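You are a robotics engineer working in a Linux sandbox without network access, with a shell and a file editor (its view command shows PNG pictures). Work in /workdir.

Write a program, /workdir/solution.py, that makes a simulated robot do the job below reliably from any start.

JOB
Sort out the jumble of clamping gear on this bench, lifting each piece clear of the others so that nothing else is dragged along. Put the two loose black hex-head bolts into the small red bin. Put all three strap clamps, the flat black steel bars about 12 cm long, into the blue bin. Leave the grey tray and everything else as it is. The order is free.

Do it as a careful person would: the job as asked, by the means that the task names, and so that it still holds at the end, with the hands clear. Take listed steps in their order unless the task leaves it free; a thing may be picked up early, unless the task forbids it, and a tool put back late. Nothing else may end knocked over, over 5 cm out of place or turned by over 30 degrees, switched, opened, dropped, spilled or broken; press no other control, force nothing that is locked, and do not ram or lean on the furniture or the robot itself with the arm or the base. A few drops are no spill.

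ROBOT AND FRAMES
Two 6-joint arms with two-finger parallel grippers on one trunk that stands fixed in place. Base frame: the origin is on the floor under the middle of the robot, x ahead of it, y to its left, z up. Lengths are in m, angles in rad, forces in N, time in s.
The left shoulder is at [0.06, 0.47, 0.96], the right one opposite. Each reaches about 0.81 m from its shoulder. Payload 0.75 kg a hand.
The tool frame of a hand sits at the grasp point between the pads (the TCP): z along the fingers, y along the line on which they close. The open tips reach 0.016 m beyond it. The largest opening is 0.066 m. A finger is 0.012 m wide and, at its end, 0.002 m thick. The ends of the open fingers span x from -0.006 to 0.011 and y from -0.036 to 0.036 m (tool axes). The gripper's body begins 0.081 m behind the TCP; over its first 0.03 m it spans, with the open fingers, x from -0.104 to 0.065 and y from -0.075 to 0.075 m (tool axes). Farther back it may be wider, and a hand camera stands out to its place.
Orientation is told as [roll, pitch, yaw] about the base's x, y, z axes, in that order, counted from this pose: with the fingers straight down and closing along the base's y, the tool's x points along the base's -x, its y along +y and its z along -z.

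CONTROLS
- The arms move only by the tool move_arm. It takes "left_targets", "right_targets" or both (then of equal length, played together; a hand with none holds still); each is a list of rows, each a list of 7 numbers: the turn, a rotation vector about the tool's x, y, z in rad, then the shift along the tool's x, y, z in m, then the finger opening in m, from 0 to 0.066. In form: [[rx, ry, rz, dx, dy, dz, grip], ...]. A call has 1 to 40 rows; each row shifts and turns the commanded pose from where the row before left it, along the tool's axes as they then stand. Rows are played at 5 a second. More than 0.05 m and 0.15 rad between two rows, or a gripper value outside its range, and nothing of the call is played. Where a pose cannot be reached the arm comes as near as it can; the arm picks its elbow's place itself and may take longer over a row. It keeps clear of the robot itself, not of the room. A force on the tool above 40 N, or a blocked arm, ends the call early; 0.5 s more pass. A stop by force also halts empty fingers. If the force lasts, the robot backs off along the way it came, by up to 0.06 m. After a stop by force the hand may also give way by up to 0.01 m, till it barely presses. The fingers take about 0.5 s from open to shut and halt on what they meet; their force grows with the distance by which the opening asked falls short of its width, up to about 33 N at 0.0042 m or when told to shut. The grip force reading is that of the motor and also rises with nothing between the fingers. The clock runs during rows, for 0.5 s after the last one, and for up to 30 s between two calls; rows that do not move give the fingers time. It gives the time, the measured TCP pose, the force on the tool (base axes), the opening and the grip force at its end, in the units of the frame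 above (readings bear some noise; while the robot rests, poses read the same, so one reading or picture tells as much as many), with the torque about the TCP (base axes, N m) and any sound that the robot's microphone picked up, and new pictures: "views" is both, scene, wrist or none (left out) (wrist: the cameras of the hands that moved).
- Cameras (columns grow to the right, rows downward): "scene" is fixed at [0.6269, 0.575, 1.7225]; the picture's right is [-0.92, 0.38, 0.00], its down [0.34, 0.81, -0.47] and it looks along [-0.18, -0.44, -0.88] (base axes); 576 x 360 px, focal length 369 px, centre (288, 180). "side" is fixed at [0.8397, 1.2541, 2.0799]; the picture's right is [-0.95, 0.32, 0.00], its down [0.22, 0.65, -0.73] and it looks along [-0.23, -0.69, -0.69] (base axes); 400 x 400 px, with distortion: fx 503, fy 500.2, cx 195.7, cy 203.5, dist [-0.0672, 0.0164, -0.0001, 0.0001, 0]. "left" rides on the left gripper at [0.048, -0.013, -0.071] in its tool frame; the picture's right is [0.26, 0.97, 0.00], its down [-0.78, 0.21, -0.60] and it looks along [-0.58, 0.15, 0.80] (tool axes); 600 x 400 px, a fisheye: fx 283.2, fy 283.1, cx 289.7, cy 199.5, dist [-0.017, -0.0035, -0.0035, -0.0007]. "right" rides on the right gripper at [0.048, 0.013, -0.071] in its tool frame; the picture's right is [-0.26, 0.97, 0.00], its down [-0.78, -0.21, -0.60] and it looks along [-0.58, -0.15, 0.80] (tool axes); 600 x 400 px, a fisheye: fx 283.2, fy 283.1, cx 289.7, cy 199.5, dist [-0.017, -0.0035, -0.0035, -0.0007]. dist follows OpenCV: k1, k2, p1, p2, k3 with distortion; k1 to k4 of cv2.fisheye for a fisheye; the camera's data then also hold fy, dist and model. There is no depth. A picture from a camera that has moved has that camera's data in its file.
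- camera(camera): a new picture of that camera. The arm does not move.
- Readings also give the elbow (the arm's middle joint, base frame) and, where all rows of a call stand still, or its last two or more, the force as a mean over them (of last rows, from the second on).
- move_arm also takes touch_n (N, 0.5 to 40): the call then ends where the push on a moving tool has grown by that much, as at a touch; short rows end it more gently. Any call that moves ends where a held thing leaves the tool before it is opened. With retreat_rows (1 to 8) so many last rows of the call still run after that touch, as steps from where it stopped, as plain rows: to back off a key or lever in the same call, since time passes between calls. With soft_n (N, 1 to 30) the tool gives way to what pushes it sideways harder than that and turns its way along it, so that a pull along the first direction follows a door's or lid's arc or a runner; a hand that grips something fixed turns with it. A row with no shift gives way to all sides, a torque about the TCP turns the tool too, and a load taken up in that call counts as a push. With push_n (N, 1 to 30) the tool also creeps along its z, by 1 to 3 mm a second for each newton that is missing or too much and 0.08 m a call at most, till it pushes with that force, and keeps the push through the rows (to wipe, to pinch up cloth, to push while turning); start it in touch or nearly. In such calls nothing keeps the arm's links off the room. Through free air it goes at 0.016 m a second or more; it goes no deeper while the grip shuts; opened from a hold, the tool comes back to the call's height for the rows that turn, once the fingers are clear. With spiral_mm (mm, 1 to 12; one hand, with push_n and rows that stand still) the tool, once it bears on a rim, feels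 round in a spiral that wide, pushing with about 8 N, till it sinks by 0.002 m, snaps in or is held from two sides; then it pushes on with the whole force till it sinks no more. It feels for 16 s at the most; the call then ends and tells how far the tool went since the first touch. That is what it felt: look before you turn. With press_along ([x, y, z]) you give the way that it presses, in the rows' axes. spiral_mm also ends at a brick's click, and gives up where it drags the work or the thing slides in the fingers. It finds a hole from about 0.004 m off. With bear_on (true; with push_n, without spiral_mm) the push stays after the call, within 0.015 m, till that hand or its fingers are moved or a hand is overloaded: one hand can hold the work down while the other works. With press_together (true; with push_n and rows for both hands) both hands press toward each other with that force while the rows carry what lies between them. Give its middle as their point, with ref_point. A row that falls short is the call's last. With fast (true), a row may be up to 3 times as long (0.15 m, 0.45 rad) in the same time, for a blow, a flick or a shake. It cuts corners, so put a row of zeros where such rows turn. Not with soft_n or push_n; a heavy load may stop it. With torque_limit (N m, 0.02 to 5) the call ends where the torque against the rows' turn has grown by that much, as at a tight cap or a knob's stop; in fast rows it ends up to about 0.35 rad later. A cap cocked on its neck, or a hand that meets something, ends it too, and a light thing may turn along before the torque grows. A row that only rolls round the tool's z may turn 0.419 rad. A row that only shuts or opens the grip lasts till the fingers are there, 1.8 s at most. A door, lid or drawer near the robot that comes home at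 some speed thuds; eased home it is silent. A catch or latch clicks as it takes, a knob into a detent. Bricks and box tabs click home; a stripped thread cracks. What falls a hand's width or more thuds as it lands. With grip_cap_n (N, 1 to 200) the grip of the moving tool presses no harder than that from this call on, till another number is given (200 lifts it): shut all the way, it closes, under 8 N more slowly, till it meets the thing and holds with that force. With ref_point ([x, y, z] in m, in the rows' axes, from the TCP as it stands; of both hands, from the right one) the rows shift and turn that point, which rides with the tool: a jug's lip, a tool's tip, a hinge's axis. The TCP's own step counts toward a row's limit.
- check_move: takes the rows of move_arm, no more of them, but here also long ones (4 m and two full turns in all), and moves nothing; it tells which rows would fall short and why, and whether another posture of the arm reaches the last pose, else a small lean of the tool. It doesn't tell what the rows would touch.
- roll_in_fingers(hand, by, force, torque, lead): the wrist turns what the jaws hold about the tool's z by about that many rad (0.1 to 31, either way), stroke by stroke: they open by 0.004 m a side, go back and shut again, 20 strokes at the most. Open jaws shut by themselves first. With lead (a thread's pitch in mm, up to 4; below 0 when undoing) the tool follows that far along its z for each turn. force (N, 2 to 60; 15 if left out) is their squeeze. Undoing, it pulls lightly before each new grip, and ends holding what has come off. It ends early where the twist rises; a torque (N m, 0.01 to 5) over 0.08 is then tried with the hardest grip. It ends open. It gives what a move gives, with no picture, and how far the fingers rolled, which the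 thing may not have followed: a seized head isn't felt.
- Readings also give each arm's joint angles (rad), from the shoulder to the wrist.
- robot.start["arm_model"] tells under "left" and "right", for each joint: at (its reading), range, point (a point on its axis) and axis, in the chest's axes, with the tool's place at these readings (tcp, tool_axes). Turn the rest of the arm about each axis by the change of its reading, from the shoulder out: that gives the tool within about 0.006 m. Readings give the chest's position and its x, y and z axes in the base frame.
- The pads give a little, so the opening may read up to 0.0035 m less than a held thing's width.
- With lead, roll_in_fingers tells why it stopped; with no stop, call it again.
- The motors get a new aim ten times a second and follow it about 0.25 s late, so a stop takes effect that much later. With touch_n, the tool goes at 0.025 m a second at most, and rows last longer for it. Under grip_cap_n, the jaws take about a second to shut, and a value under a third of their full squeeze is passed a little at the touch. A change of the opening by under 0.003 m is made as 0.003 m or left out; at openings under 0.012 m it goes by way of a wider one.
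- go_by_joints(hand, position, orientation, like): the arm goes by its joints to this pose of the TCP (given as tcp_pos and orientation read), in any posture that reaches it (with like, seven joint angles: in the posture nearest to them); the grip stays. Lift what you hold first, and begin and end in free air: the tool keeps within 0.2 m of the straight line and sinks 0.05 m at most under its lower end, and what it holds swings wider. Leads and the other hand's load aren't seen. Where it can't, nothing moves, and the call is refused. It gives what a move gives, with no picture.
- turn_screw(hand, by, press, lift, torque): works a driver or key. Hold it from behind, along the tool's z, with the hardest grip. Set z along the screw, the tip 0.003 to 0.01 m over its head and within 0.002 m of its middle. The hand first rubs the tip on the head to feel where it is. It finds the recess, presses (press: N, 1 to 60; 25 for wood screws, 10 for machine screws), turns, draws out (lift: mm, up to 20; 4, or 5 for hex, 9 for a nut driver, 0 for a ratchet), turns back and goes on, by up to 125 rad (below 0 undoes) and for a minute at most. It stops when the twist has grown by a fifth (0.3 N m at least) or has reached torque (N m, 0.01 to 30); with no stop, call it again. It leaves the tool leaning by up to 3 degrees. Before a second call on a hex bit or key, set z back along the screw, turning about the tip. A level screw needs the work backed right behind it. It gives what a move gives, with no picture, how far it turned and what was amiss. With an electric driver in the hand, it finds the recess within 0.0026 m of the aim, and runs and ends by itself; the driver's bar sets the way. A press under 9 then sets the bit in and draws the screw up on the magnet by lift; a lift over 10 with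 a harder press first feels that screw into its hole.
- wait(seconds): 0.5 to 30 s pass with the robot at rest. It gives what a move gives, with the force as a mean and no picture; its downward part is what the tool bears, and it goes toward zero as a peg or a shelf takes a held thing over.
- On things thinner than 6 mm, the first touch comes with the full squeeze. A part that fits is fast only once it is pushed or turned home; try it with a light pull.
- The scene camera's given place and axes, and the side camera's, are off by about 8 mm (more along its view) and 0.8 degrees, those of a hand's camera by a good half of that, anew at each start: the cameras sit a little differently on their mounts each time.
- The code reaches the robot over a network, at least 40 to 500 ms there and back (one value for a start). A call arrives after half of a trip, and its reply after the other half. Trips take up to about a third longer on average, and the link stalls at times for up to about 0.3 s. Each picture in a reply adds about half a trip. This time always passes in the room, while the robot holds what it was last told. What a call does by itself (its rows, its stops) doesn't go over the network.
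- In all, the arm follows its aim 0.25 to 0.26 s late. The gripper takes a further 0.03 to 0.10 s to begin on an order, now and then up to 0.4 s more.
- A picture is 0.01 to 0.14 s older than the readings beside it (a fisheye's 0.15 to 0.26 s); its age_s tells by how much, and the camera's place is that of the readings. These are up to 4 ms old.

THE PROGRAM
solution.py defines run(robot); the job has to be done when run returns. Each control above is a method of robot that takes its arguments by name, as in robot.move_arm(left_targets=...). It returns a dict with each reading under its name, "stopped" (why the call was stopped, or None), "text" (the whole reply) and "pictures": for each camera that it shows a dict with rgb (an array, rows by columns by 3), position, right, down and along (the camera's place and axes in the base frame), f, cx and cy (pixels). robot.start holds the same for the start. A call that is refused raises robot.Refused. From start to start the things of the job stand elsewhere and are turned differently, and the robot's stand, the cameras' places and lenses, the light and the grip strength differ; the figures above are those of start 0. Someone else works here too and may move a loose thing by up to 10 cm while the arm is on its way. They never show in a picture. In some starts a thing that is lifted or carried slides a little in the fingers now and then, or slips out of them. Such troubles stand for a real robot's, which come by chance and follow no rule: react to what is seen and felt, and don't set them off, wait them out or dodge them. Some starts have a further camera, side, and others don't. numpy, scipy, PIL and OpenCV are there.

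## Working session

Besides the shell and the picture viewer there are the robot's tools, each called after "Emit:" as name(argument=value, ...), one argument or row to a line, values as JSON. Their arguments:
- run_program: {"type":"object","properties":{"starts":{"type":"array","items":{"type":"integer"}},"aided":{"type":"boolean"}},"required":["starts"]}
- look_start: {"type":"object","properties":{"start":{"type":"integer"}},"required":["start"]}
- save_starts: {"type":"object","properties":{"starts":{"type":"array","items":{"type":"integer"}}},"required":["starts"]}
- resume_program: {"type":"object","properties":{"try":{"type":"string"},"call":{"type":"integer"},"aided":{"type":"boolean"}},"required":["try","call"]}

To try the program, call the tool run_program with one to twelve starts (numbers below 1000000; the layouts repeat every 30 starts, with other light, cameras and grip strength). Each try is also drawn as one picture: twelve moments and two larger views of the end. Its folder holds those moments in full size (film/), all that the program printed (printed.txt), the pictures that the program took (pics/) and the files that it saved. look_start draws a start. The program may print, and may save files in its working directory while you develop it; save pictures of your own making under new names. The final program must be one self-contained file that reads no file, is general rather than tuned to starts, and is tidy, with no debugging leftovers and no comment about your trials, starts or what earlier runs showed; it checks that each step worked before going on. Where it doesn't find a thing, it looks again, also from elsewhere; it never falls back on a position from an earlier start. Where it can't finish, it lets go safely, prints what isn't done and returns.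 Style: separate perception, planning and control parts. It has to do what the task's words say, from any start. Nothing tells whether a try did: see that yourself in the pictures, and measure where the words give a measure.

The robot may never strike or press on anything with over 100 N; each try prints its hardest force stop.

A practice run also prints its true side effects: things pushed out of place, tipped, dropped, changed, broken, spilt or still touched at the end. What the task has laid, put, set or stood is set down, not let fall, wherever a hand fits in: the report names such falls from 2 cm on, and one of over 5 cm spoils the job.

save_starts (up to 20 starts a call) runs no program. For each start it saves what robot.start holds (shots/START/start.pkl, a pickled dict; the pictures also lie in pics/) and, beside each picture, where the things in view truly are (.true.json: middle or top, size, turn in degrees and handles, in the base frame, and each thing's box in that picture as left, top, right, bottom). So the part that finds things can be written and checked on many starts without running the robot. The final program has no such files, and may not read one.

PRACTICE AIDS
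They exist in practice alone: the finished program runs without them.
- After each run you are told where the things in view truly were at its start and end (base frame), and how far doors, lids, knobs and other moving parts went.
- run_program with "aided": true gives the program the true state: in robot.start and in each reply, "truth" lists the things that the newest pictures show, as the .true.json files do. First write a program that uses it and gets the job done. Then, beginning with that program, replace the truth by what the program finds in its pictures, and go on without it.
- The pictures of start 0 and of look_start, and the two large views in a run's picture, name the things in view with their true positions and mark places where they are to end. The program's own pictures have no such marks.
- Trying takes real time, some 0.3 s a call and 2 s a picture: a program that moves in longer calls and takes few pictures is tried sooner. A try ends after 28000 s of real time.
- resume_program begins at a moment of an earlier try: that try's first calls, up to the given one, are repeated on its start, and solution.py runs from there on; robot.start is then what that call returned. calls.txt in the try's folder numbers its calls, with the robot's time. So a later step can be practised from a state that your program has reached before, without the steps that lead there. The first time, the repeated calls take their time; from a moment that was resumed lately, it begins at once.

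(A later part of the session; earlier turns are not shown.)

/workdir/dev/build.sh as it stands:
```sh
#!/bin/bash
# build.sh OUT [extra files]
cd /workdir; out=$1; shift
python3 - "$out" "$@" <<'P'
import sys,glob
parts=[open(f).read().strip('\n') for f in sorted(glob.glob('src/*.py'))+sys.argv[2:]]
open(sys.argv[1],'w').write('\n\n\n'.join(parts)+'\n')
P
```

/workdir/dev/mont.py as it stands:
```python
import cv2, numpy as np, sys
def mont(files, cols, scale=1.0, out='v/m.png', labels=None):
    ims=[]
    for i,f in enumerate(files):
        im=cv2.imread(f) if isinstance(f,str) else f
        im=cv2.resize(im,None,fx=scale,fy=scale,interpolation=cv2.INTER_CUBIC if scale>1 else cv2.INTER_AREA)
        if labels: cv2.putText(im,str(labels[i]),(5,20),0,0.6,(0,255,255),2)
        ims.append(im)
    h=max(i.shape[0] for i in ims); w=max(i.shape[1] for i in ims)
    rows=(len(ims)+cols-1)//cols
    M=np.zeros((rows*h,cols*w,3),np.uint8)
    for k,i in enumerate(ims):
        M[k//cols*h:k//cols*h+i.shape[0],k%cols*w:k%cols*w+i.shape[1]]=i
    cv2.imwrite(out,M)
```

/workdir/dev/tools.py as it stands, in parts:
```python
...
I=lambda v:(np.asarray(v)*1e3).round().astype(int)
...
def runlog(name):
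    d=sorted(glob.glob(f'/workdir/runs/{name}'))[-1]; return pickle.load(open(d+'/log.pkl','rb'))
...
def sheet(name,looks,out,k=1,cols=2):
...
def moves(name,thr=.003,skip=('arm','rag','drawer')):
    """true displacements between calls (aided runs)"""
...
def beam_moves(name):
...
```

```bash
cd /workdir && cat dev/logw.py dev/tools.py dev/replay.py; wc runs/051_start244/out.txt; ls runs/051_start244 | head; ls runs/050_start244 runs/050_start244/pics | head -30; ls runs/050_start244/pics | wc -l
```

```text
import pickle,time,traceback
LOG=[]; CALLS=[]; OUT=open('out.txt','w'); JOB=[]
def P(*a): print(*a,file=OUT,flush=True)
I=lambda v:(np.asarray(v)*1e3).round().astype(int)
class Tap:
    def __init__(s,r): s.r=r; s.start=r.start; s.Refused=r.Refused; CALLS.append(('start',None,r.start)); s.truth=r.start.get('truth')
    def camera(s,**k): x=s.r.camera(**k); CALLS.append(('camera',k,x)); s.truth=x.get('truth'); return x
    def move_arm(s,**k): x=s.r.move_arm(**k); CALLS.append(('move',k,x)); return x
_f=Hand.follow
def follow(s,path,pace=BRISK,may_touch=False):
    q0=s.joints
    try: m=_f(s,path,pace,may_touch)
    except Setback as e: P('  STOP',len(CALLS)-1,e,s.joints.round(2),'dq',I(path[-1]-q0)); raise
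    P('   ',s.side[0],'c%d t%.0f'%(len(CALLS)-1,s.t),'q',I(s.joints[:3]),'e',I(s.joints-path[-1]),'mm',I(m),'F',s.F,'w',s.width); return m
Hand.follow=follow
_t=Hand.take_readings
def tr(s,r): _t(s,r); s.F=round(np.linalg.norm(r[s.side+'_contact_force'])); s.t=r['t']
Hand.take_readings=tr
def short(sc,t): return (t.name[:4] if t in sc.fixtures else t.name[0]+str(sc.pieces.index(t)))
def where(p): return '%s %d'%(I(p[:3,3]),np.degrees(np.arctan2(p[1,0],p[0,0])))+('' if p[2,2]>.99 else ' z%s'%p[2,:3].round(2))
_l=Worker.look
def look(s):
    h=s.hand; sc=s.scene; before=h.load and h.load.pose; t0=time.time(); prior=[t.pose for t in sc.fixtures+sc.pieces]; cov=sc.estimate.covariance.copy(); off=s.camera.offset; last=s.camera.reading
    _l(s); v=s.camera.view
    P('  look',len(LOG),'c%d'%(len(CALLS)-1),I(h.pose[:3,3]),I(s.arm.offset),' '.join('%s:%.2f'%(short(sc,t),x) for t in sc.known() for x in [sc.support(t,v)] if x<1),'%.1fs'%(time.time()-t0))
    LOG.append(dict(call=len(CALLS)-1,pose=h.pose,mount=s.camera.mount,width=h.width,reading=h.reading,side=h.side,load=h.load and (h.load.piece.name,h.load.pose),load0=before,things=[(t.name,t.pose) for t in sc.known()],prior=prior,cov=cov,off=off,last=last))
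Worker.look=look
def wrap(cls,name,show):
    f=getattr(cls,name)
    def g(s,*a,**k):
        m=show(s,*a,**k)
        if m is not None: P(name.upper(),m)
        try: return f(s,*a,**k)
        except Setback as e:
            if cls is Job: P('SETBACK',e)
            raise
    setattr(cls,name,g)
for n in ('survey','unload','seek','pick','recover','withdraw'): wrap(Job,n,lambda s,*a:None)
wrap(Scene,'lose',lambda s,t:short(s,t))
wrap(Scene,'place',lambda s,t,p:None if getattr(s,'quiet',0) else short(s,t)+' '+where(p))
wrap(Worker,'take',lambda s,p,g:'%s %s cost %.1f %s lean %s'%(short(s.scene,p),where(p.pose),g.cost,I([g.opening,g.depth,g.ease_out]),(p.pose@g.pose)[2,:2].round(2)))
wrap(Worker,'deliver',lambda s,t,n:t.name)
wrap(Worker,'face',lambda s,sp,e:I(sp.mean(0)))
_ff=Scene.find_fixtures
def ff(s):
    s.quiet=1; t0=time.time(); _ff(s); s.quiet=0; P('FIXTURES',[t.pose is not None and where(t.pose) for t in s.fixtures],'%.0fs'%(time.time()-t0))
Scene.find_fixtures=ff
_c=Search.candidates
def cand(s,spots,*a):
    f=_c(s,spots,*a)
    if not getattr(JOB[0].scene,'quiet',0): P('      cand',len(s.views),'; '.join('%.2f %s'%(a,where(p)) for a,p in f[:4]))
    return f
Search.candidates=cand
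_pc=plan_carry
def plan_carry(arm,start,load,*a,**k):
    r=_pc(arm,start,load,*a,**k)
    if JOB[0].active.hand.load: P('      carry',r and '%.1f to %s'%(r[0],where(arm.tool_pose(r[2][-1])@load.pose)))
    return r
def run(robot):
    t0=time.time()
    try: JOB.append(Job(Tap(robot))); (main(JOB[0]) if 'main' in globals() else JOB[0].run())
    except Exception as e: P(traceback.format_exc()); print(traceback.format_exc()[-300:])
    finally: P('END %.0fs real %.0fs cpu'%(time.time()-t0,time.process_time())); pickle.dump((LOG,CALLS),open('log.pkl','wb'))
import sys; sys.path.insert(0,'/workdir/dev')
from mont import *; from truth import *; from sol import *
SECOND_BEAM=BESIDE_BEAM[0][1]
def true_pose(t):
    n=t['name']; c=np.array(t['centre']); R=turn([0,0,np.radians(t.get('yaw',0))])
    if 'tray' in n: return TRAY,make_pose([*c[:2],BENCH_TOP],R)
    if n=='reject bin': return RED_BIN,make_pose([*c[:2],BENCH_TOP],R@turn([0,0,np.pi/2]))
    if n=='parts bin': return BLUE_BIN,make_pose([*c[:2],BENCH_TOP],R@turn([0,0,np.pi/2]))
    if 'strap' in n: return CLAMP,make_pose(c+R@[.0025,0,-.0025],R@turn([0,0,np.pi]))
    if 'bolt' in n: return BOLT,make_pose(c+R@[-.007,0,-.0003],R@turn([0,.08,0]))
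    return None,None
def true_things(T):
    out=[]
    for t in T:
        sh,p=true_pose(t)
        if sh is not None: out.append(Thing(t['name'],sh,p))
        if sh is TRAY:
            c=p[:3,3]
            out.append(Thing('beam',BEAM,make_pose(c+[.385,.39,0],turn([0,0,np.arctan2(-.487,-.276)]))@make_pose([.6,0,0])))
    return out
def draw(view,things,k=1.5,blockers=None):
    im=cv2.resize(view.rgb[...,::-1],None,fx=k,fy=k,interpolation=cv2.INTER_CUBIC)
    cs,_=cv2.findContours(view.clear.astype(np.uint8),cv2.RETR_LIST,cv2.CHAIN_APPROX_SIMPLE)
    cv2.polylines(im,[((c+.5)*k).astype(np.int32) for c in cs],True,(255,255,0),1)
    for t in things:
        o=outline_of(view,t,blockers or things).match(1.5)
        for p,h in zip(o.pixels,o.hits()): cv2.circle(im,tuple(((p+.5)*k-.5).round().astype(int)),1,(0,255,0) if h>.5 else (255,0,255),-1)
    return im
def read_pose(r,side): return make_pose(r[side+'_tcp_pos'],Rotation.from_euler('xyz',r[side+'_orientation']).as_matrix()@FINGERS_DOWN)
SH={'report tray':TRAY,'reject bin':RED_BIN,'parts bin':BLUE_BIN,'strap clamp':CLAMP,'long hex bolt':BOLT,'tapping arm':BEAM,'beam':BEAM,'tray':TRAY,'red bin':RED_BIN,'blue bin':BLUE_BIN,'bolt':BOLT}
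def logview(e):
    v=View(e['pic']); v.pose=e['pose']@e['mount']; m=inverse(e['mount'])
    v.clear=v.lens_area&~v.cover(finger_shape(e['width']).solids,m,4)
    if e['load']: v.clear&=~v.cover(SH[e['load'][0]].solids,m@e['load'][1],6)
    return v,[Thing(n,SH[n],p) for n,p in e['things'] if n not in('bench','beam')]
def log(name): return pickle.load(open(f'/workdir/runs/{name}/log.pkl','rb'))
I=lambda v:(np.asarray(v)*1e3).round().astype(int)
np.set_printoptions(linewidth=200,suppress=True,precision=3)
def regview(s,c):
    pose,m=pickle.load(open('/workdir/dev/reg.pkl','rb'))[s,c]; v=View(start(s)['pictures'][c]); v.pose=pose
    if v.fisheye: v.clear=v.lens_area&~v.cover(finger_shape(.0659).solids,inverse(m),4)
    return v
def crop(v,T,k=4,size=(400,300),blockers=None):
    im=draw(v,T,k,blockers); c=v.pixels(carry(inverse(v.pose),T[0].pose[None,:3,3]))[0]*k
    return cv2.getRectSubPix(im,size,(float(c[0]),float(c[1])))
import functools,glob
@functools.lru_cache(2)
def runlog(name):
    d=sorted(glob.glob(f'/workdir/runs/{name}'))[-1]; return pickle.load(open(d+'/log.pkl','rb'))
def lv(name,i):
    L,C=runlog(name); e=dict(L[i]); r=C[e['call']][2]; e['pic']=r['pictures'][e['side']]; v,T=logview(e); return v,T,e,r.get('truth')
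def sheet(name,looks,out,k=1,cols=2):
    ims=[]
    for i in looks:
        v,T,e,_=lv(name,i); im=draw(v,T,k)
        if e['load']:
            v.clear=v.lens_area&~v.cover(finger_shape(e['width']).solids,inverse(e['mount']),4)
            for p in Outline(v,SH[e['load'][0]],e['pose']@e['load'][1]).match(1.5).pixels: cv2.circle(im,tuple((p*k).round().astype(int)),2,(0,255,255),-1)
        cv2.putText(im,str(i),(5,25),0,.8,(0,255,255),2); ims.append(im)
    while len(ims)%cols: ims.append(0*ims[0])
    cv2.imwrite('/workdir/v/'+out,np.vstack([np.hstack(ims[i:i+cols]) for i in range(0,len(ims),cols)]))
def cmp(name,looks=None):
    L,C=runlog(name)
    for i in looks or range(len(L)):
        e=L[i]; A=true_things(C[e['call']][2]['truth']); out=[]
        for n,p in e['things']:
            c=[t for t in A if t.shape is SH[n]]
            if c:
                t=min(c,key=lambda t:gap_between(t.pose,p)[0]); q=facing(p,t.pose); d=twist_between(t.pose,q)
                if np.linalg.norm(d[:3])<.05: out.append('%s%s %d,%d,%d'%(n[:2],'*'*int(t.shape.rank==PIECE and (q!=p).any()),*I(d[[0,1,5]])))
        print(i,' | '.join(out))
def moves(name,thr=.003,skip=('arm','rag','drawer')):
    """true displacements between calls (aided runs)"""
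    L,C=runlog(name); last={}
    for i,(k,a,r) in enumerate(C):
        T=[t for t in r.get('truth',[]) if not any(s in t['name'] for s in skip)]
        for n in {t['name'] for t in T}:
            cur=[np.array(t['centre']) for t in T if t['name']==n]
            if 'bin' in n or 'tray' in n:
                if n in last and np.linalg.norm(cur[0]-last[n])>thr: print(' c%d'%i,k,n,I(cur[0]-last[n]))
                if n not in last or np.linalg.norm(cur[0]-last[n])>thr: last[n]=cur[0]
def beam_moves(name):
    L,C=runlog(name); last={}
    for i,(k,a,r) in enumerate(C):
        for t in r.get('truth',[]):
            if 'housing' in t['name']:
                c=np.array(t['centre']); n=t['name']
                if n in last and np.linalg.norm(c-last[n])>.0015: print(' c%d'%i,n[12:17],'beam',I(c-last[n]))
                last[n]=c
"""replay.py run : feeds logged replies to dev/sol.py and checks that it makes the same calls"""
import sys,pickle,numpy as np,time
import sol
LOG,CALLS=pickle.load(open('/workdir/runs/%s/log.pkl'%sys.argv[1],'rb'))
class R:
    class Refused(Exception): pass
    start=CALLS[0][2]; i=0; worst=0
    def nxt(s,kind,k):
        s.i+=1; c=CALLS[s.i]
        if c[0]!=kind or c[1].keys()!=k.keys(): sys.exit('%s DIFF at %d: %s %s vs %s'%(sys.argv[1],s.i,kind,list(k),c[0]))
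        for n in k:
            if kind=='move':
                a,b=np.array(k[n]),np.array(c[1][n])
                if a.shape!=b.shape or abs(a-b).max()>2e-3: sys.exit('%s DIFF at %d %s %s worst before %.1e'%(sys.argv[1],s.i,a.shape,b.shape,s.worst))
                s.worst=max(s.worst,abs(a-b).max())
        return c[2]
    def camera(s,**k): return s.nxt('camera',k)
    def move_arm(s,**k): return s.nxt('move',k)
r=R(); t=time.time(); sol.run(r); print(sys.argv[1],'same',r.i,'of',len(CALLS)-1,'worst %.1e'%r.worst,'%.0fs'%(time.time()-t))
  356  6101 26860 runs/051_start244/out.txt
calls.txt
film
film.png
log.pkl
out.txt
pics
printed.txt
solution.py
runs/050_start244:
calls.txt
film
film.png
pics
printed.txt
solution.py

runs/050_start244/pics:
000_left.json
000_left.png
000_right.json
000_right.png
000_scene.json
000_scene.png
000_side.json
000_side.png
004_left.json
004_left.png
007_left.json
007_left.png
010_left.json
010_left.png
012_left.json
012_left.png
017_left.json
017_left.png
020_left.json
020_left.png
022_left.json
112
```

```bash
cd /workdir && md5sum solution.py dev/safe_049.py && export OMP_NUM_THREADS=1 && dev/build.sh dev/sol.py && grep -v '^    [lr] c' runs/051_start244/out.txt | cut -c1-190 | head -230
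```

```text
042e08d6db943f2b19fffeef6e64bc1f  solution.py
042e08d6db943f2b19fffeef6e64bc1f  dev/safe_049.py
FIXTURES ['[ 539 -144  776] -119', '[454 -11 776] 90', '[648 287 776] -6', '[ 525 -289  776] 14'] 13s
FACE [455 -20 776]
  look 0 c3 [404  42 932] [  0   1   1 -22  33  39] tray:0.87 blue:0.86 1.5s
FACE [455 -20 776]
  look 1 c5 [462 139 953] [  1   7   2 -34  29  35] tray:0.71 1.6s
      cand 2 0.61 [486  20 796] 89; 0.60 [423  23 797] 89; 0.52 [487  25 797] -88; 0.49 [486   0 797] -91
      cand 2 0.69 [485 -75 790] -70; 0.62 [486 -79 790] -72; 0.61 [427 -80 790] -121; 0.56 [487 -84 790] -69
PLACE b4 [485 -75 790] -70
      cand 2 0.62 [486  20 796] 89; 0.61 [423  23 797] 89; 0.60 [487  22 797] 88; 0.53 [487  25 797] -88
      cand 2 0.65 [427 -80 790] -121; 0.59 [428 -81 790] -125; 0.54 [424 -78 790] -114; 0.52 [422 -87 790] -120
PLACE b3 [427 -80 790] -121
      cand 2 0.65 [487  20 796] 89; 0.64 [424  23 796] 89; 0.54 [487  25 797] -89; 0.54 [470  99 796] 3
PLACE s2 [487  20 796] 89
      cand 1 0.60 [427   7 788] -90 z[-0. -1.  0.]; 0.60 [487  35 797] 90; 0.58 [427   3 788] 89 z[ 0.  1. -0.]; 0.57 [487  22 797] 89
LOSE s2
PLACE s2 [487  35 797] 90
      cand 2 0.64 [424  23 796] 89; 0.52 [424   8 797] -89; 0.50 [424  28 797] -90; 0.50 [424   4 797] 89
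PLACE s1 [424  23 796] 89
      cand 1 0.62 [427   7 788] -90 z[-0. -1. -0.]; 0.59 [427   3 788] 89 z[ 0.  1. -0.]; 0.51 [424   4 796] 91; 0.50 [423   8 796] -90
      cand 2 0.32 [375 -17 797] 92; 0.32 [376 -42 796] 91; 0.31 [376 -49 796] -90
FACE [455 -20 776]
  look 2 c7 [306   6 953] [  1   5   4 -19  54  39] tapp:0.77 tray:0.65 red :0.68 s1:0.67 b3:0.73 1.8s
      cand 1 
      cand 1 
      cand 1 
      cand 1 0.50 [482  80 820] 8 z[-0.37 -0.01  0.93]; 0.50 [474  82 824] 13 z[-0.32  0.04  0.95]
PLACE s0 [482  80 820] 8 z[-0.37 -0.01  0.93]
TAKE s0 [482  79 820] 8 z[-0.37 -0.01  0.93] cost 1.0 [41 21  0] lean [0.05 0.12]
      cand 1 0.70 [504 183 788] 90 z[ 0.  1. -0.]; 0.61 [504 188 788] -89 z[-0. -1.  0.]; 0.58 [506 183 788] 89 z[ 0. -1. -0.]; 0.58 [478 185 789] 89 z[ 0. -1. -0.]
LOSE s0
PLACE s0 [504 183 788] 90 z[ 0.  1. -0.]
      cand 1 0.61 [486  20 796] 88; 0.56 [487  43 796] 87; 0.56 [487  25 796] -92; 0.55 [490  27 788] -92 z[-0. -1.  0.]
LOSE s2
PLACE s2 [486  20 796] 88
  look 3 c9 [480  76 883] [  0   3   2 -29  34  33] tray:0.76 red :0.57 s0:0.77 s1:0.73 s2:0.56 5.3s
SETBACK the strap clamp is not where it was seen before
TAKE s2 [486  20 796] 89 cost 0.8 [44 21  0] lean [ 0.52 -0.12]
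      cand 1 0.70 [470  99 797] -1; 0.57 [481  97 796] 178; 0.55 [473  98 797] 175; 0.48 [494  35 788] -91 z[-0. -1. -0.]
LOSE s2
PLACE s2 [470  99 797] -1
  look 4 c12 [489  29 875] [  2   3   2 -37  43  28] tray:0.85 s1:0.62 s2:0.66 b3:0.91 b4:0.77 3.4s
SETBACK the strap clamp is not where it was seen before
TAKE s1 [425  23 796] 88 cost 0.3 [44 21  0] lean [ 0.32 -0.12]
      cand 1 0.56 [426 148 788] 179 z[-0.  1. -0.]; 0.53 [426 148 789] 179 z[ 0. -1.  0.]; 0.51 [421 148 788] 0 z[-0.  1.  0.]; 0.50 [426 163 788] 179 z[ 0.  1. -0.]
  look 5 c14 [425  30 878] [  2   3   3 -36  42  34] tray:0.82 s0:0.50 s1:0.67 s2:0.74 3.3s
  look 6 c16 [424  28 850] [  2   3   2 -33  42  32] tray:0.84 s1:0.61 1.3s
LOSE s1
DELIVER blue bin
  look 7 c20 [421  22 858] [  2   3   2 -32  43  32] tray:0.80 1.5s
      carry 3.6 to [588 289 797] 83
  look 8 c22 [518 122 924] [  2   2   1 -34  36  37] tray:0.84 s2:0.77 1.4s
      carry 3.3 to [588 289 797] 83
  look 9 c24 [589 291 894] [  0   0   3 -43  26  33] blue:0.80 1.9s
      carry 0.9 to [588 289 797] 83
PLACE s1 [589 288 796] 83
  look 10 c33 [589 294 897] [  0   0   2 -44  25  33] blue:0.81 s1:0.67 1.2s
TAKE s0 [501 184 788] 90 z[ 0.  1. -0.] cost 0.1 [62 17  0] lean [-0.11  0.  ]
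      cand 1 0.46 [436 274 788] -179 z[-0.  1. -0.]; 0.44 [466 296 797] 112; 0.43 [461 312 797] -65; 0.43 [468 310 789] -68 z[-0. -1. -0.]
LOSE s0
  look 11 c35 [502 186 882] [ -2  -1   1 -31  22  34] blue:0.77 3.9s
SETBACK the strap clamp is not where it was seen before
FACE [500 183 776]
  look 12 c37 [477 179 898] [ -1  -1   1 -26  26  38] blue:0.77 1.4s
FACE [500 183 776]
  look 13 c39 [476 257 930] [  0  -2   0 -31  19  41] tray:0.80 blue:0.89 s1:0.87 1.8s
      cand 2 0.34 [591 111 789] -92 z[ 0. -1. -0.]; 0.33 [593 106 789] 89 z[-0. -1. -0.]; 0.33 [590 111 789] -92 z[ 0. -1. -0.]; 0.33 [583 112 796] -93
FACE [500 183 776]
  look 14 c41 [386 193 907] [  0   2  -1 -24  29  52] tapp:0.69 tray:0.85 blue:0.83 1.7s
      cand 3 0.42 [541 134 791] -1 z[ 0.1  -0.99  0.01]; 0.42 [541 138 791] -1 z[0.1  0.98 0.16]; 0.41 [542 134 789] 0 z[ 0.09 -0.99  0.04]; 0.41 [542 138 790] 2 z[ 0.1  -0.99  0.05]
      cand 3 0.36 [618 116 809] -80 z[-0.16  0.05  0.99]; 0.34 [617 133 810] -81 z[-0.16  0.06  0.98]; 0.33 [610  89 810] -9 z[-0.16 -0.99 -0.  ]; 0.31 [611  83 808] -2 z[-0.15 -0.99 -0.05]
      cand 3 0.40 [621 115 807] 99 z[ 0.17 -0.05  0.98]; 0.40 [541 133 791] -2 z[ 0.12 -0.99  0.05]; 0.39 [541 140 791] 0 z[0.11 0.99 0.02]; 0.39 [540 136 798] 1 z[ 0.3  -0.95  0.05]
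      cand 3 0.49 [609  95 821] -53 z[-0.54 -0.03  0.84]; 0.42 [614  93 817] -58 z[-0.5   0.87 -0.02]; 0.39 [617  66 823] -36 z[-0.46  0.03  0.89]; 0.38 [601 132 829] -68 z[-0.38  0.03  0.93
      cand 3 0.51 [614  92 815] 126 z[0.53 0.   0.85]; 0.40 [565  77 812] -178 z[0.53 0.85 0.01]; 0.39 [614  91 816] 136 z[ 0.48 -0.88 -0.03]; 0.36 [574  90 808] 112 z[ 0.49  0.87 -0.03]
      cand 3 0.46 [601 165 826] -2 z[-0.69 -0.73  0.02]; 0.45 [606 164 824] -1 z[-0.7  -0.71 -0.03]; 0.43 [596 172 827] 5 z[-0.68 -0.73 -0.02]; 0.40 [565 118 829] 10 z[-0.69  0.73 -0.04]
      cand 3 0.39 [607 158 828] 177 z[ 0.66 -0.05  0.75]; 0.38 [608 164 821] 165 z[ 0.7   0.71 -0.09]; 0.37 [599 166 826] 168 z[ 0.67  0.74 -0.02]; 0.37 [610 167 820] 172 z[ 0.7   0.71 -0.  
FACE [500 183 776]
  look 15 c43 [520 211 943] [ -1  -1   0 -28  20  34] tray:0.79 blue:0.80 s2:0.79 1.9s
      cand 4 0.35 [500 177 786] 89 z[-0.03  1.    0.08]; 0.34 [542 134 789] -1 z[ 0.09 -1.    0.02]; 0.32 [543 142 788] -1 z[ 0.1  1.  -0. ]; 0.32 [543 145 788] 0 z[ 0.09 -1.    0.  ]
      cand 4 0.30 [608  85 809] -1 z[-0.16 -0.99 -0.02]; 0.29 [607  88 808] -11 z[-0.23 -0.97 -0.02]; 0.29 [608  77 806] -2 z[-0.24  0.97 -0.05]; 0.28 [609  78 808] 3 z[-0.19 -0.98  0.05]
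      cand 4 0.32 [614  80 813] 172 z[0.27 0.06 0.96]; 0.32 [611  79 811] 167 z[ 0.12 -0.99  0.07]; 0.32 [541 188 795] -3 z[ 0.18 -0.98 -0.02]; 0.30 [614  85 809] 169 z[0.16 0.99 0.01]
      cand 4 0.32 [601 133 829] -69 z[-0.35  0.03  0.94]; 0.31 [574  88 809] -65 z[-0.52 -0.85 -0.05]; 0.28 [573  92 812] -77 z[-0.5   0.86  0.14]; 0.28 [618  81 814] -24 z[-0.53  0.84  0.05
      cand 4 0.39 [611  95 818] 126 z[0.53 0.02 0.85]; 0.34 [574  91 809] 113 z[ 0.5   0.86 -0.1 ]; 0.29 [574 101 811] 120 z[ 0.47 -0.88  0.03]; 0.28 [578  94 807] 121 z[ 0.49 -0.87  0.01]
      cand 4 0.39 [603  96 828] -51 z[-0.6  -0.02  0.8 ]; 0.37 [459  73 830] -1 z[-0.61  0.79 -0.01]; 0.32 [568  96 825] -8 z[-0.68  0.73  0.09]; 0.32 [457  70 827] -8 z[-0.65  0.76  0.01]
      cand 4 0.39 [604  95 826] 128 z[ 0.56 -0.05  0.83]; 0.33 [612  83 822] 150 z[ 0.62 -0.79 -0.  ]; 0.33 [600  99 825] 134 z[ 0.62  0.79 -0.03]; 0.33 [563  81 822] 120 z[ 0.63  0.76 -0.14
FACE [646 285 776]
  look 16 c45 [577 319 929] [ -1  -1  -1 -30  18  39] blue:0.84 s1:0.67 1.8s
FACE [646 285 776]
      cand 1 0.53 [590 283 796] -95; 0.52 [590 288 796] 84; 0.45 [601 294 789] -95 z[-0. -1.  0.]; 0.45 [593 283 796] -91
  look 17 c47 [577 254 933] [ -2   0  -1 -32  22  37] blue:0.84 s1:0.47 1.8s
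      cand 5 
FACE [646 285 776]
  look 18 c49 [634 349 938] [ -2  -1   0 -38   6  30] blue:0.75 s1:0.68 1.5s
      cand 5 0.07 [568 283 798] -92
      cand 5 
      cand 5 
      cand 5 
      cand 5 
      cand 5 
      cand 5 
FACE [646 285 776]
  look 19 c51 [547 406 946] [  1  -1   0 -35  11  37] blue:0.80 s1:0.78 2.0s
      cand 5 
      cand 5 
      cand 5 
      cand 5 
      cand 5 
      cand 5 0.11 [566 247 828] 91 z[-0.73 -0.68 -0.02]; 0.10 [571 254 827] 98 z[-0.66 -0.75  0.1 ]; 0.09 [565 238 838] 92 z[-0.67  0.06  0.74]; 0.08 [571 250 835] 93 z[-0.62  0.02  0.78]
      cand 5 0.10 [576 256 836] -78 z[ 0.65 -0.01  0.76]; 0.10 [568 260 832] -88 z[ 0.65 -0.07  0.76]; 0.10 [577 251 834] -78 z[0.69 0.07 0.72]
TAKE s2 [470  97 796] 0 cost 3.9 [41  7 17] lean [ 0.31 -0.24]
  look 20 c53 [463  97 887] [ -2   3  -1 -28  19  40] tray:0.81 s2:0.74 b4:0.74 1.4s
      cand 1 0.77 [487  20 797] 89; 0.66 [487  25 797] -91; 0.66 [470  95 796] 0; 0.61 [488  11 797] -90
LOSE s2
PLACE s2 [487  20 797] 89
  look 21 c55 [465  93 850] [ -1   2  -1 -26  22  43] tray:0.83 s2:0.77 b4:0.81 3.0s
SETBACK the strap clamp is not where it was seen before
TAKE s2 [487  20 797] 90 cost 0.9 [44 21  0] lean [ 0.41 -0.24]
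      cand 1 0.71 [470  97 796] 0; 0.63 [472  98 796] 2; 0.58 [474  97 797] 178; 0.53 [471  95 796] 174
LOSE s2
PLACE s2 [470  97 796] 0
  look 22 c59 [488  27 886] [  1   1   2 -33  31  34] tray:0.87 s2:0.67 b3:0.91 b4:0.86 3.0s
SETBACK the strap clamp is not where it was seen before
TAKE s2 [470  97 796] 0 cost 3.8 [32 10 17] lean [ 0.52 -0.12]
  look 23 c62 [463  95 872] [  0   3  -1 -27  32  41] tray:0.85 s2:0.67 b4:0.76 1.3s
  look 24 c64 [463  94 848] [  1   3  -1 -26  32  43] tray:0.88 s2:0.62 b4:0.75 1.6s
LOSE s2
PLACE s2 [472  78 796] 0
TAKE s2 [472  78 796] 0 cost 0.6 [41 21  0] lean [0.43 0.  ]
      cand 1 0.58 [485 -85 790] -75; 0.51 [489 -95 790] -77; 0.50 [489 -98 790] 110; 0.49 [482 -84 790] -67
LOSE b4
PLACE b4 [485 -85 790] -75
  look 25 c76 [466  76 878] [  1   3  -1 -25  32  46] tray:0.84 s2:0.80 b4:0.70 2.5s
  look 26 c78 [467  78 849] [  1   3  -1 -26  31  46] tray:0.89 s2:0.71 b4:0.65 1.3s
SETBACK the fingers did not get down beside the strap clamp
TAKE s2 [472  78 796] 0 cost 0.4 [44 21  0] lean [ 0.32 -0.12]
  look 27 c82 [467  76 882] [  0   3  -1 -26  32  43] tray:0.86 s2:0.74 b4:0.72 1.4s
  look 28 c84 [467  78 850] [  1   3   0 -26  31  43] tray:0.85 s2:0.78 b4:0.65 1.4s
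LOSE s2
DELIVER blue bin
  look 29 c88 [463  78 856] [  0   3   0 -26  33  43] b4:0.65 1.7s
      carry 3.3 to [680 321 797] 3
  look 30 c90 [543 141 918] [ -1   1  -2 -29  26  35] tray:0.85 blue:0.84 s1:0.61 1.6s
      carry 3.0 to [680 321 797] 3
      cand 1 0.40 [579 311 789] -93 z[-0.  1.  0.]; 0.38 [579 300 789] -94 z[-0.  1.  0.]; 0.35 [592 309 797] -98; 0.35 [583 281 796] -99
  look 31 c92 [587 166 886] [ -1   1  -2 -29  24  36] tray:0.77 s1:0.49 1.9s
      carry 2.7 to [676 283 797] 13
  look 32 c94 [671 278 889] [ -1   0  -2 -36  18  31] blue:0.90 1.5s
      carry 4.1 to [680 320 797] 13
  look 33 c96 [680 320 900] [ -1   0  -2 -37  15  31] blue:0.91 1.4s
      carry 2.5 to [680 320 797] 13
PLACE s2 [685 319 796] 13
  look 34 c105 [679 322 899] [ -1   0  -1 -33  14  30] blue:0.86 s1:0.63 s2:0.56 1.5s
TAKE b3 [427 -82 790] -119 cost 1.8 [27 14  0] lean [ 0.29 -0.2 ]
  look 35 c109 [420 -93 879] [ -1  -4  -1  -4   1 -13] tray:0.78 b3:0.84 b4:0.71 1.3s
  look 36 c111 [429 -93 834] [ -1  -2  -2  -2   1 -10] tray:0.72 b3:0.72 b4:0.72 1.3s
LOSE b3
DELIVER red bin
  look 37 c115 [423 -90 845] [-1 -2 -2 -4  2 -9] tray:0.83 b4:0.75 1.5s
      carry 3.2 to [ 503 -290  791] -74
  look 38 c117 [ 485 -187  893] [ -1  -2  -1  -9   2 -13] tray:0.88 b4:0.83 1.4s
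      carry 2.1 to [ 503 -290  791] -74
  look 39 c119 [ 505 -299  880] [ -1  -2  -1 -12   5 -14] red :0.88 1.5s
      carry 0.6 to [ 503 -290  791] -74
PLACE b3 [ 505 -289  790] -74
  look 40 c129 [ 507 -300  885] [ -2  -2  -1 -13   7 -14] red :0.89 b3:0.74 1.3s
TAKE b4 [485 -86 790] -75 cost 1.9 [27 14  0] lean [0.19 0.2 ]
  look 41 c131 [490 -93 861] [  0  -3  -1 -11   8 -14] tray:0.78 red :0.88 b4:0.78 1.5s
  look 42 c133 [479 -98 835] [  0  -2  -1  -9   7 -14] tray:0.80 b4:0.76 1.6s
LOSE b4
DELIVER red bin
  look 43 c137 [490 -95 848] [  0  -2  -1 -11   7 -14] tray:0.81 1.5s
      carry 3.3 to [ 548 -278  791] -94
  look 44 c139 [ 412 -330  914] [ -1  -4  -1 -12  14 -14] red :0.83 1.6s
      carry 1.8 to [ 548 -278  791] -94
  look 45 c141 [ 548 -283  882] [ -1  -2  -1 -12  13 -16] red :0.86 1.5s
      carry 0.9 to [ 548 -278  791] -94
PLACE b4 [ 550 -279  790] -94
  look 46 c150 [ 549 -286  890] [  0  -3  -1  -9  10 -15] red :0.85 b3:0.58 b4:0.56 1.5s
FACE [500 183 776]
  look 47 c153 [477 179 903] [ -2  -1   1 -26  25  39] blue:0.76 1.5s
FACE [500 183 776]
  look 48 c155 [477 257 930] [ -1  -2   0 -29  19  43] tray:0.82 blue:0.87 s1:0.86 1.5s
      cand 3 0.33 [542 152 788] 0 z[ 0.  1. -0.]; 0.31 [590 108 789] -93 z[ 0. -1.  0.]; 0.31 [591 106 789] 84 z[-0.  1.  0.]; 0.31 [583 109 797] -94
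FACE [500 183 776]
  look 49 c157 [386 193 907] [  0   1   0 -24  30  55] tapp:0.71 tray:0.83 blue:0.83 1.8s
      cand 4 0.43 [499 179 787] 90 z[-0.    0.99  0.17]; 0.39 [542 134 789] -1 z[ 0.1  -1.    0.01]; 0.36 [542 168 789] 0 z[ 0.09 -1.    0.02]; 0.35 [541 170 791] -2 z[0.11 0.99 0.07]
      cand 4 0.42 [475  94 808] -179 z[-0.16 -0.99 -0.04]; 0.38 [622 116 805] -80 z[-0.17  0.04  0.99]; 0.37 [479  96 816] 0 z[-0.17  0.04  0.98]; 0.33 [610  87 811] -10 z[-0.13 -0.99 -0.06]
      cand 4 0.38 [540 136 794] 0 z[ 0.17 -0.99  0.02]; 0.35 [541 177 790] 0 z[ 0.11 -0.99  0.02]; 0.34 [540 166 796] 0 z[ 0.19 -0.98  0.1 ]; 0.33 [541 169 795] -3 z[ 0.18 -0.98 -0.09]
      cand 4 0.34 [607 134 822] -73 z[-0.29 -0.07  0.96]; 0.34 [468  88 815] -170 z[-0.44  0.89 -0.08]; 0.33 [484  93 821] 3 z[-0.45 -0.89  0.02]; 0.31 [483  86 824] 7 z[-0.36  0.93 -0.01]
      cand 4 0.40 [608 135 822] -113 z[ 0.41 -0.01  0.91]; 0.39 [562  79 815] -178 z[0.52 0.85 0.02]; 0.36 [563  80 814] -165 z[0.5  0.86 0.1 ]; 0.31 [487  88 822] -173 z[0.37 0.93 0.  ]
      cand 4 0.41 [558 169 837] 0 z[-0.71 -0.7  -0.05]; 0.39 [604 157 831] -3 z[-0.66 -0.03  0.75]; 0.38 [600 157 826] -12 z[-0.68  0.74 -0.  ]; 0.37 [609 167 821] 2 z[-0.69 -0.72  0.  ]
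      cand 4 0.40 [568  94 828] -179 z[ 0.7  -0.71  0.02]; 0.40 [607 156 828] 174 z[0.66 0.01 0.75]; 0.39 [600 164 825] 168 z[ 0.67  0.74 -0.03]; 0.38 [599 168 825] 174 z[0.68 0.74 0.02]
FACE [500 183 776]
  look 50 c159 [522 210 944] [  0  -1  -1 -30  27  35] tray:0.77 blue:0.71 1.9s
      cand 5 0.34 [542 134 788] -1 z[ 0.09 -0.99 -0.07]; 0.33 [546 133 790] 178 z[-0.1  -0.99 -0.05]; 0.31 [484  76 794] 174 z[-0.15 -0.99 -0.03]; 0.28 [483  87 796] -175 z[-0.09  0.99 -0.07
      cand 5 0.35 [483  86 794] -174 z[-0.13  0.99 -0.07]; 0.34 [483  87 794] -179 z[-0.13  0.99 -0.06]; 0.33 [608  80 811] 0 z[-0.17 -0.98 -0.06]; 0.33 [608  89 810] -10 z[-0.19 -0.98 -0.04
      cand 5 0.31 [614  81 813] 173 z[0.27 0.04 0.96]; 0.30 [610  78 799] 153 z[ 0.3   0.95 -0.07]; 0.28 [483  93 802] 179 z[ 0.04 -1.   -0.02]; 0.28 [482  88 811] 173 z[ 0.13 -0.99 -0.09]
      cand 5 0.30 [444  86 811] -9 z[-0.42 -0.9   0.07]; 0.30 [482  65 811] -83 z[-0.39 -0.92 -0.04]; 0.29 [467  92 819] -177 z[-0.5   0.86 -0.04]; 0.29 [452  90 818] -20 z[-0.43 -0.9   0.  
      cand 5 0.31 [605 137 824] -109 z[0.36 0.02 0.93]; 0.30 [485  91 826] -178 z[ 0.4   0.92 -0.03]; 0.28 [485  95 825] 169 z[ 0.37  0.93 -0.03]; 0.25 [458  87 814] 148 z[ 0.43  0.9  -0.03]
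      cand 5 0.39 [455  63 825] -10 z[-0.71 -0.7  -0.03]; 0.38 [459  61 832] -11 z[-0.72  0.02  0.7 ]; 0.35 [454  70 825] -3 z[-0.72 -0.69  0.02]; 0.34 [597  92 835] -46 z[-0.61  0.02  0.79]
      cand 5 0.34 [461 100 826] 135 z[0.66 0.75 0.07]; 0.33 [484 108 839] 170 z[0.63 0.05 0.77]; 0.31 [598  99 830] 134 z[ 0.6   0.8  -0.02]; 0.30 [490  92 829] 176 z[0.55 0.84 0.02]
FACE [646 286 776]
  look 51 c161 [574 319 929] [ -2  -1   0 -29  16  42] blue:0.86 s1:0.65 s2:0.67 2.0s
FACE [646 286 776]
      cand 1 0.52 [587 288 796] 84; 0.51 [586 284 797] -94; 0.48 [598 290 788] 84 z[-0.  1.  0.]; 0.47 [599 295 788] -95 z[ 0. -1.  0.]
  look 52 c163 [576 256 933] [ -4   0   0 -35  22  39] blue:0.71 s1:0.42 s2:0.71 1.8s
      cand 5 
FACE [646 286 776]
  look 53 c165 [635 350 939] [ -3  -1   0 -37   6  32] blue:0.76 s1:0.70 s2:0.81 1.4s
      cand 5 0.11 [566 289 796] 87
      cand 5 
      cand 5 
      cand 5 
      cand 5 
      cand 5 0.11 [710 334 840] 178 z[-0.66 -0.03  0.75]
      cand 5 
FACE [646 286 776]
  look 54 c167 [547 405 945] [ -1  -2   0 -36   6  40] blue:0.79 s1:0.70 1.4s
      cand 5 
      cand 5 
      cand 5 
      cand 5 
      cand 5 0.10 [569 301 824] -102 z[ 0.45 -0.06  0.89]
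      cand 5 0.15 [569 304 830] 82 z[-0.67 -0.01  0.74]; 0.13 [569 339 833] -88 z[-0.65  0.01  0.76]; 0.12 [572 340 835] -98 z[-0.62 -0.07  0.78]; 0.11 [735 344 838] -169 z[-0.63 -0.01  0.78
      cand 5 0.13 [569 308 828] -97 z[ 0.65 -0.07  0.76]; 0.10 [570 258 835] -85 z[0.7  0.02 0.72]
FACE [456 -21 776]
  look 55 c169 [406  44 932] [ -2   0   1 -21  27  39] tray:0.87 blue:0.86 1.7s
FACE [456 -21 776]
  look 56 c171 [463 132 954] [  1  -2   3 -28  31  33] tray:0.80 1.4s
      cand 5 0.74 [490  -1 796] 89; 0.70 [490   0 797] 88; 0.62 [490   5 797] 89; 0.59 [490   3 797] -90
PLACE s0 [490  -1 796] 89
```

```bash
cd /workdir && export OMP_NUM_THREADS=1 && PYTHONPATH=dev:$PYTHONPATH python3 -c "
from tools import *
beam_moves('051_start244'); moves('051_start244')
L,C=runlog('051_start244')
for t in C[0][2]['truth']: print(t['name'],I(t['centre']),t.get('yaw'))
for i,(k,a,r) in enumerate(C):
    if 'leant' in r.get('text',''): print(i,[l for l in r['text'].split('\n') if 'leant' in l])
"; cat runs/051_start244/printed.txt; cat runs/050_start244/printed.txt; cat runs/050_start245/printed.txt
```

```text
 c181 front beam [ 6 -4  0]
long hex bolt [425 -85 791] -120.0
reject bin [ 527 -289  806] 105.0
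long hex bolt [488 -80 791] -70.0
strap clamp [474  97 799] 180.0
parts bin [651 289 812] 84.0
strap clamp [425  24 799] -90.0
strap clamp [488  24 799] -90.0
first bench front tapping arm lower bar [ 343    0 1335] None
empty tap holder [445 390 813] 180.0
first bench front tapping arm gas spring rod [ 504  -16 1283] None
first bench front tapping arm elbow [ 559 -105 1240] None
report tray [455 -10 793] -90.0
first bench front tapping arm housing [ 707  145 1095] None
first bench front tapping arm gas spring [ 413   29 1385] None
first bench front tapping arm upper bar [ 347   -1 1431] None
empty tap holder [  40  148 1273] 180.0
Setback: the strap clamp is not where it was seen before
Setback: the strap clamp is not where it was seen before
Setback: the strap clamp is not where it was seen before
Setback: the strap clamp is not where it was seen before
Setback: the strap clamp is not where it was seen before
Setback: the fingers did not get down beside the strap clamp
Not done: a strap clamp is not seen in the blue bin.
Not done: a strap clamp is not seen in the blue bin.
```

```bash
cd /workdir && sed -n '/look 56 c171/,$p' runs/051_start244/out.txt | cut -c1-190; export OMP_NUM_THREADS=1 && PYTHONPATH=dev:$PYTHONPATH python3 -c "
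from tools import *
sheet('051_start244',[0,1,2,3],'a244.png')"
```

```text
  look 56 c171 [463 132 954] [  1  -2   3 -28  31  33] tray:0.80 1.4s
      cand 5 0.74 [490  -1 796] 89; 0.70 [490   0 797] 88; 0.62 [490   5 797] 89; 0.59 [490   3 797] -90
PLACE s0 [490  -1 796] 89
TAKE s0 [489  -1 796] 89 cost 0.5 [44 21  0] lean [ 0.42 -0.12]
    l c173 t639 q [-760 1034  733] e [-4  3 -9  8  2 -4] mm [ 0 -2  1] F 11 w 0.0657
  look 57 c174 [488   5 881] [  0  -1   4 -28  35  29] tray:0.89 s0:0.74 1.3s
    l c175 t642 q [-760 1074  764] e [ -2   7 -15   4  15  -5] mm [-1 -1  0] F 7 w 0.0437
  look 58 c176 [488   5 848] [  0   0   3 -28  34  29] tray:0.83 s0:0.72 1.6s
    l c177 t644 q [-757 1126  793] e [  1   4 -14   5  16  -4] mm [1 1 1] F 7 w 0.0437
LOSE s0
    l c179 t648 q [-753 1122  619] e [ 3  0  4  5 -7 -2] mm [ 2  2 -1] F 20 w 0.0198
DELIVER blue bin
  look 59 c180 [491   8 858] [  0   0   2 -27  34  29] tray:0.75 1.4s
      carry 7.2 to [677 258 797] 154
    l c181 t652 q [-491 1119  518] e [-54  -3 -32   1  15  26] mm [-17 -33  14] F 29 w 0.0198
  look 60 c182 [628  84 925] [  0   0   2 -34  36  24] tray:0.69 1.6s
      carry 9.4 to [677 258 797] 154
    l c183 t656 q [-430 1119  523] e [  7   0  -7   0   8 -13] mm [2 4 2] F 28 w 0.0198
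  look 61 c184 [627 121 913] [  0   1   1 -33  34  23] tray:0.68 1.4s
      carry 6.8 to [678 257 800] 154
    l c185 t660 q [-173 1119  528] e [  2   0 -22  -1   8  -8] mm [3 0 8] F 9 w 0.0198
  look 62 c186 [677 259 917] [ -1   0   2 -37  31  23] tray:0.66 blue:0.84 1.6s
      carry 3.5 to [678 257 801] 154
    l c187 t664 q [-324 1126  706] e [ 0  7  5 -5 -8  2] mm [-1 -1 -6] F 12 w 0.0198
    l c188 t665 q [-324 1125  766] e [-1 -1  2 -5 -8 -1] mm [ 0 -1  0] F 10 w 0.0198
    l c189 t666 q [-324 1125  776] e [-1  0 -7 -7 -6  6] mm [ 2 -2  4] F 16 w 0.0198
    l c190 t667 q [-323 1121  791] e [  0  -5  -6  -9 -15   3] mm [ 4 -3  7] F 16 w 0.0198
    l c191 t668 q [-323 1121  792] e [ 0  0  1  0 -3 -3] mm [0 0 0] F 18 w 0.0198
PLACE s0 [685 254 796] 154
    l c193 t673 q [-181 1119  536] e [  0   0 -14  -5   5  -4] mm [ 1 -1  5] F 3 w 0.0308
  look 63 c195 [677 258 915] [ -1   0   3 -38  27  23] tray:0.68 blue:0.84 s0:0.70 s1:0.60 1.4s
    l c196 t683 q [-145  416 1517] e [ 5 -4 17 -8 -9 12] mm [-3  1 -3] F 16 w 0.0657
END 1414s real 362s cpu
```

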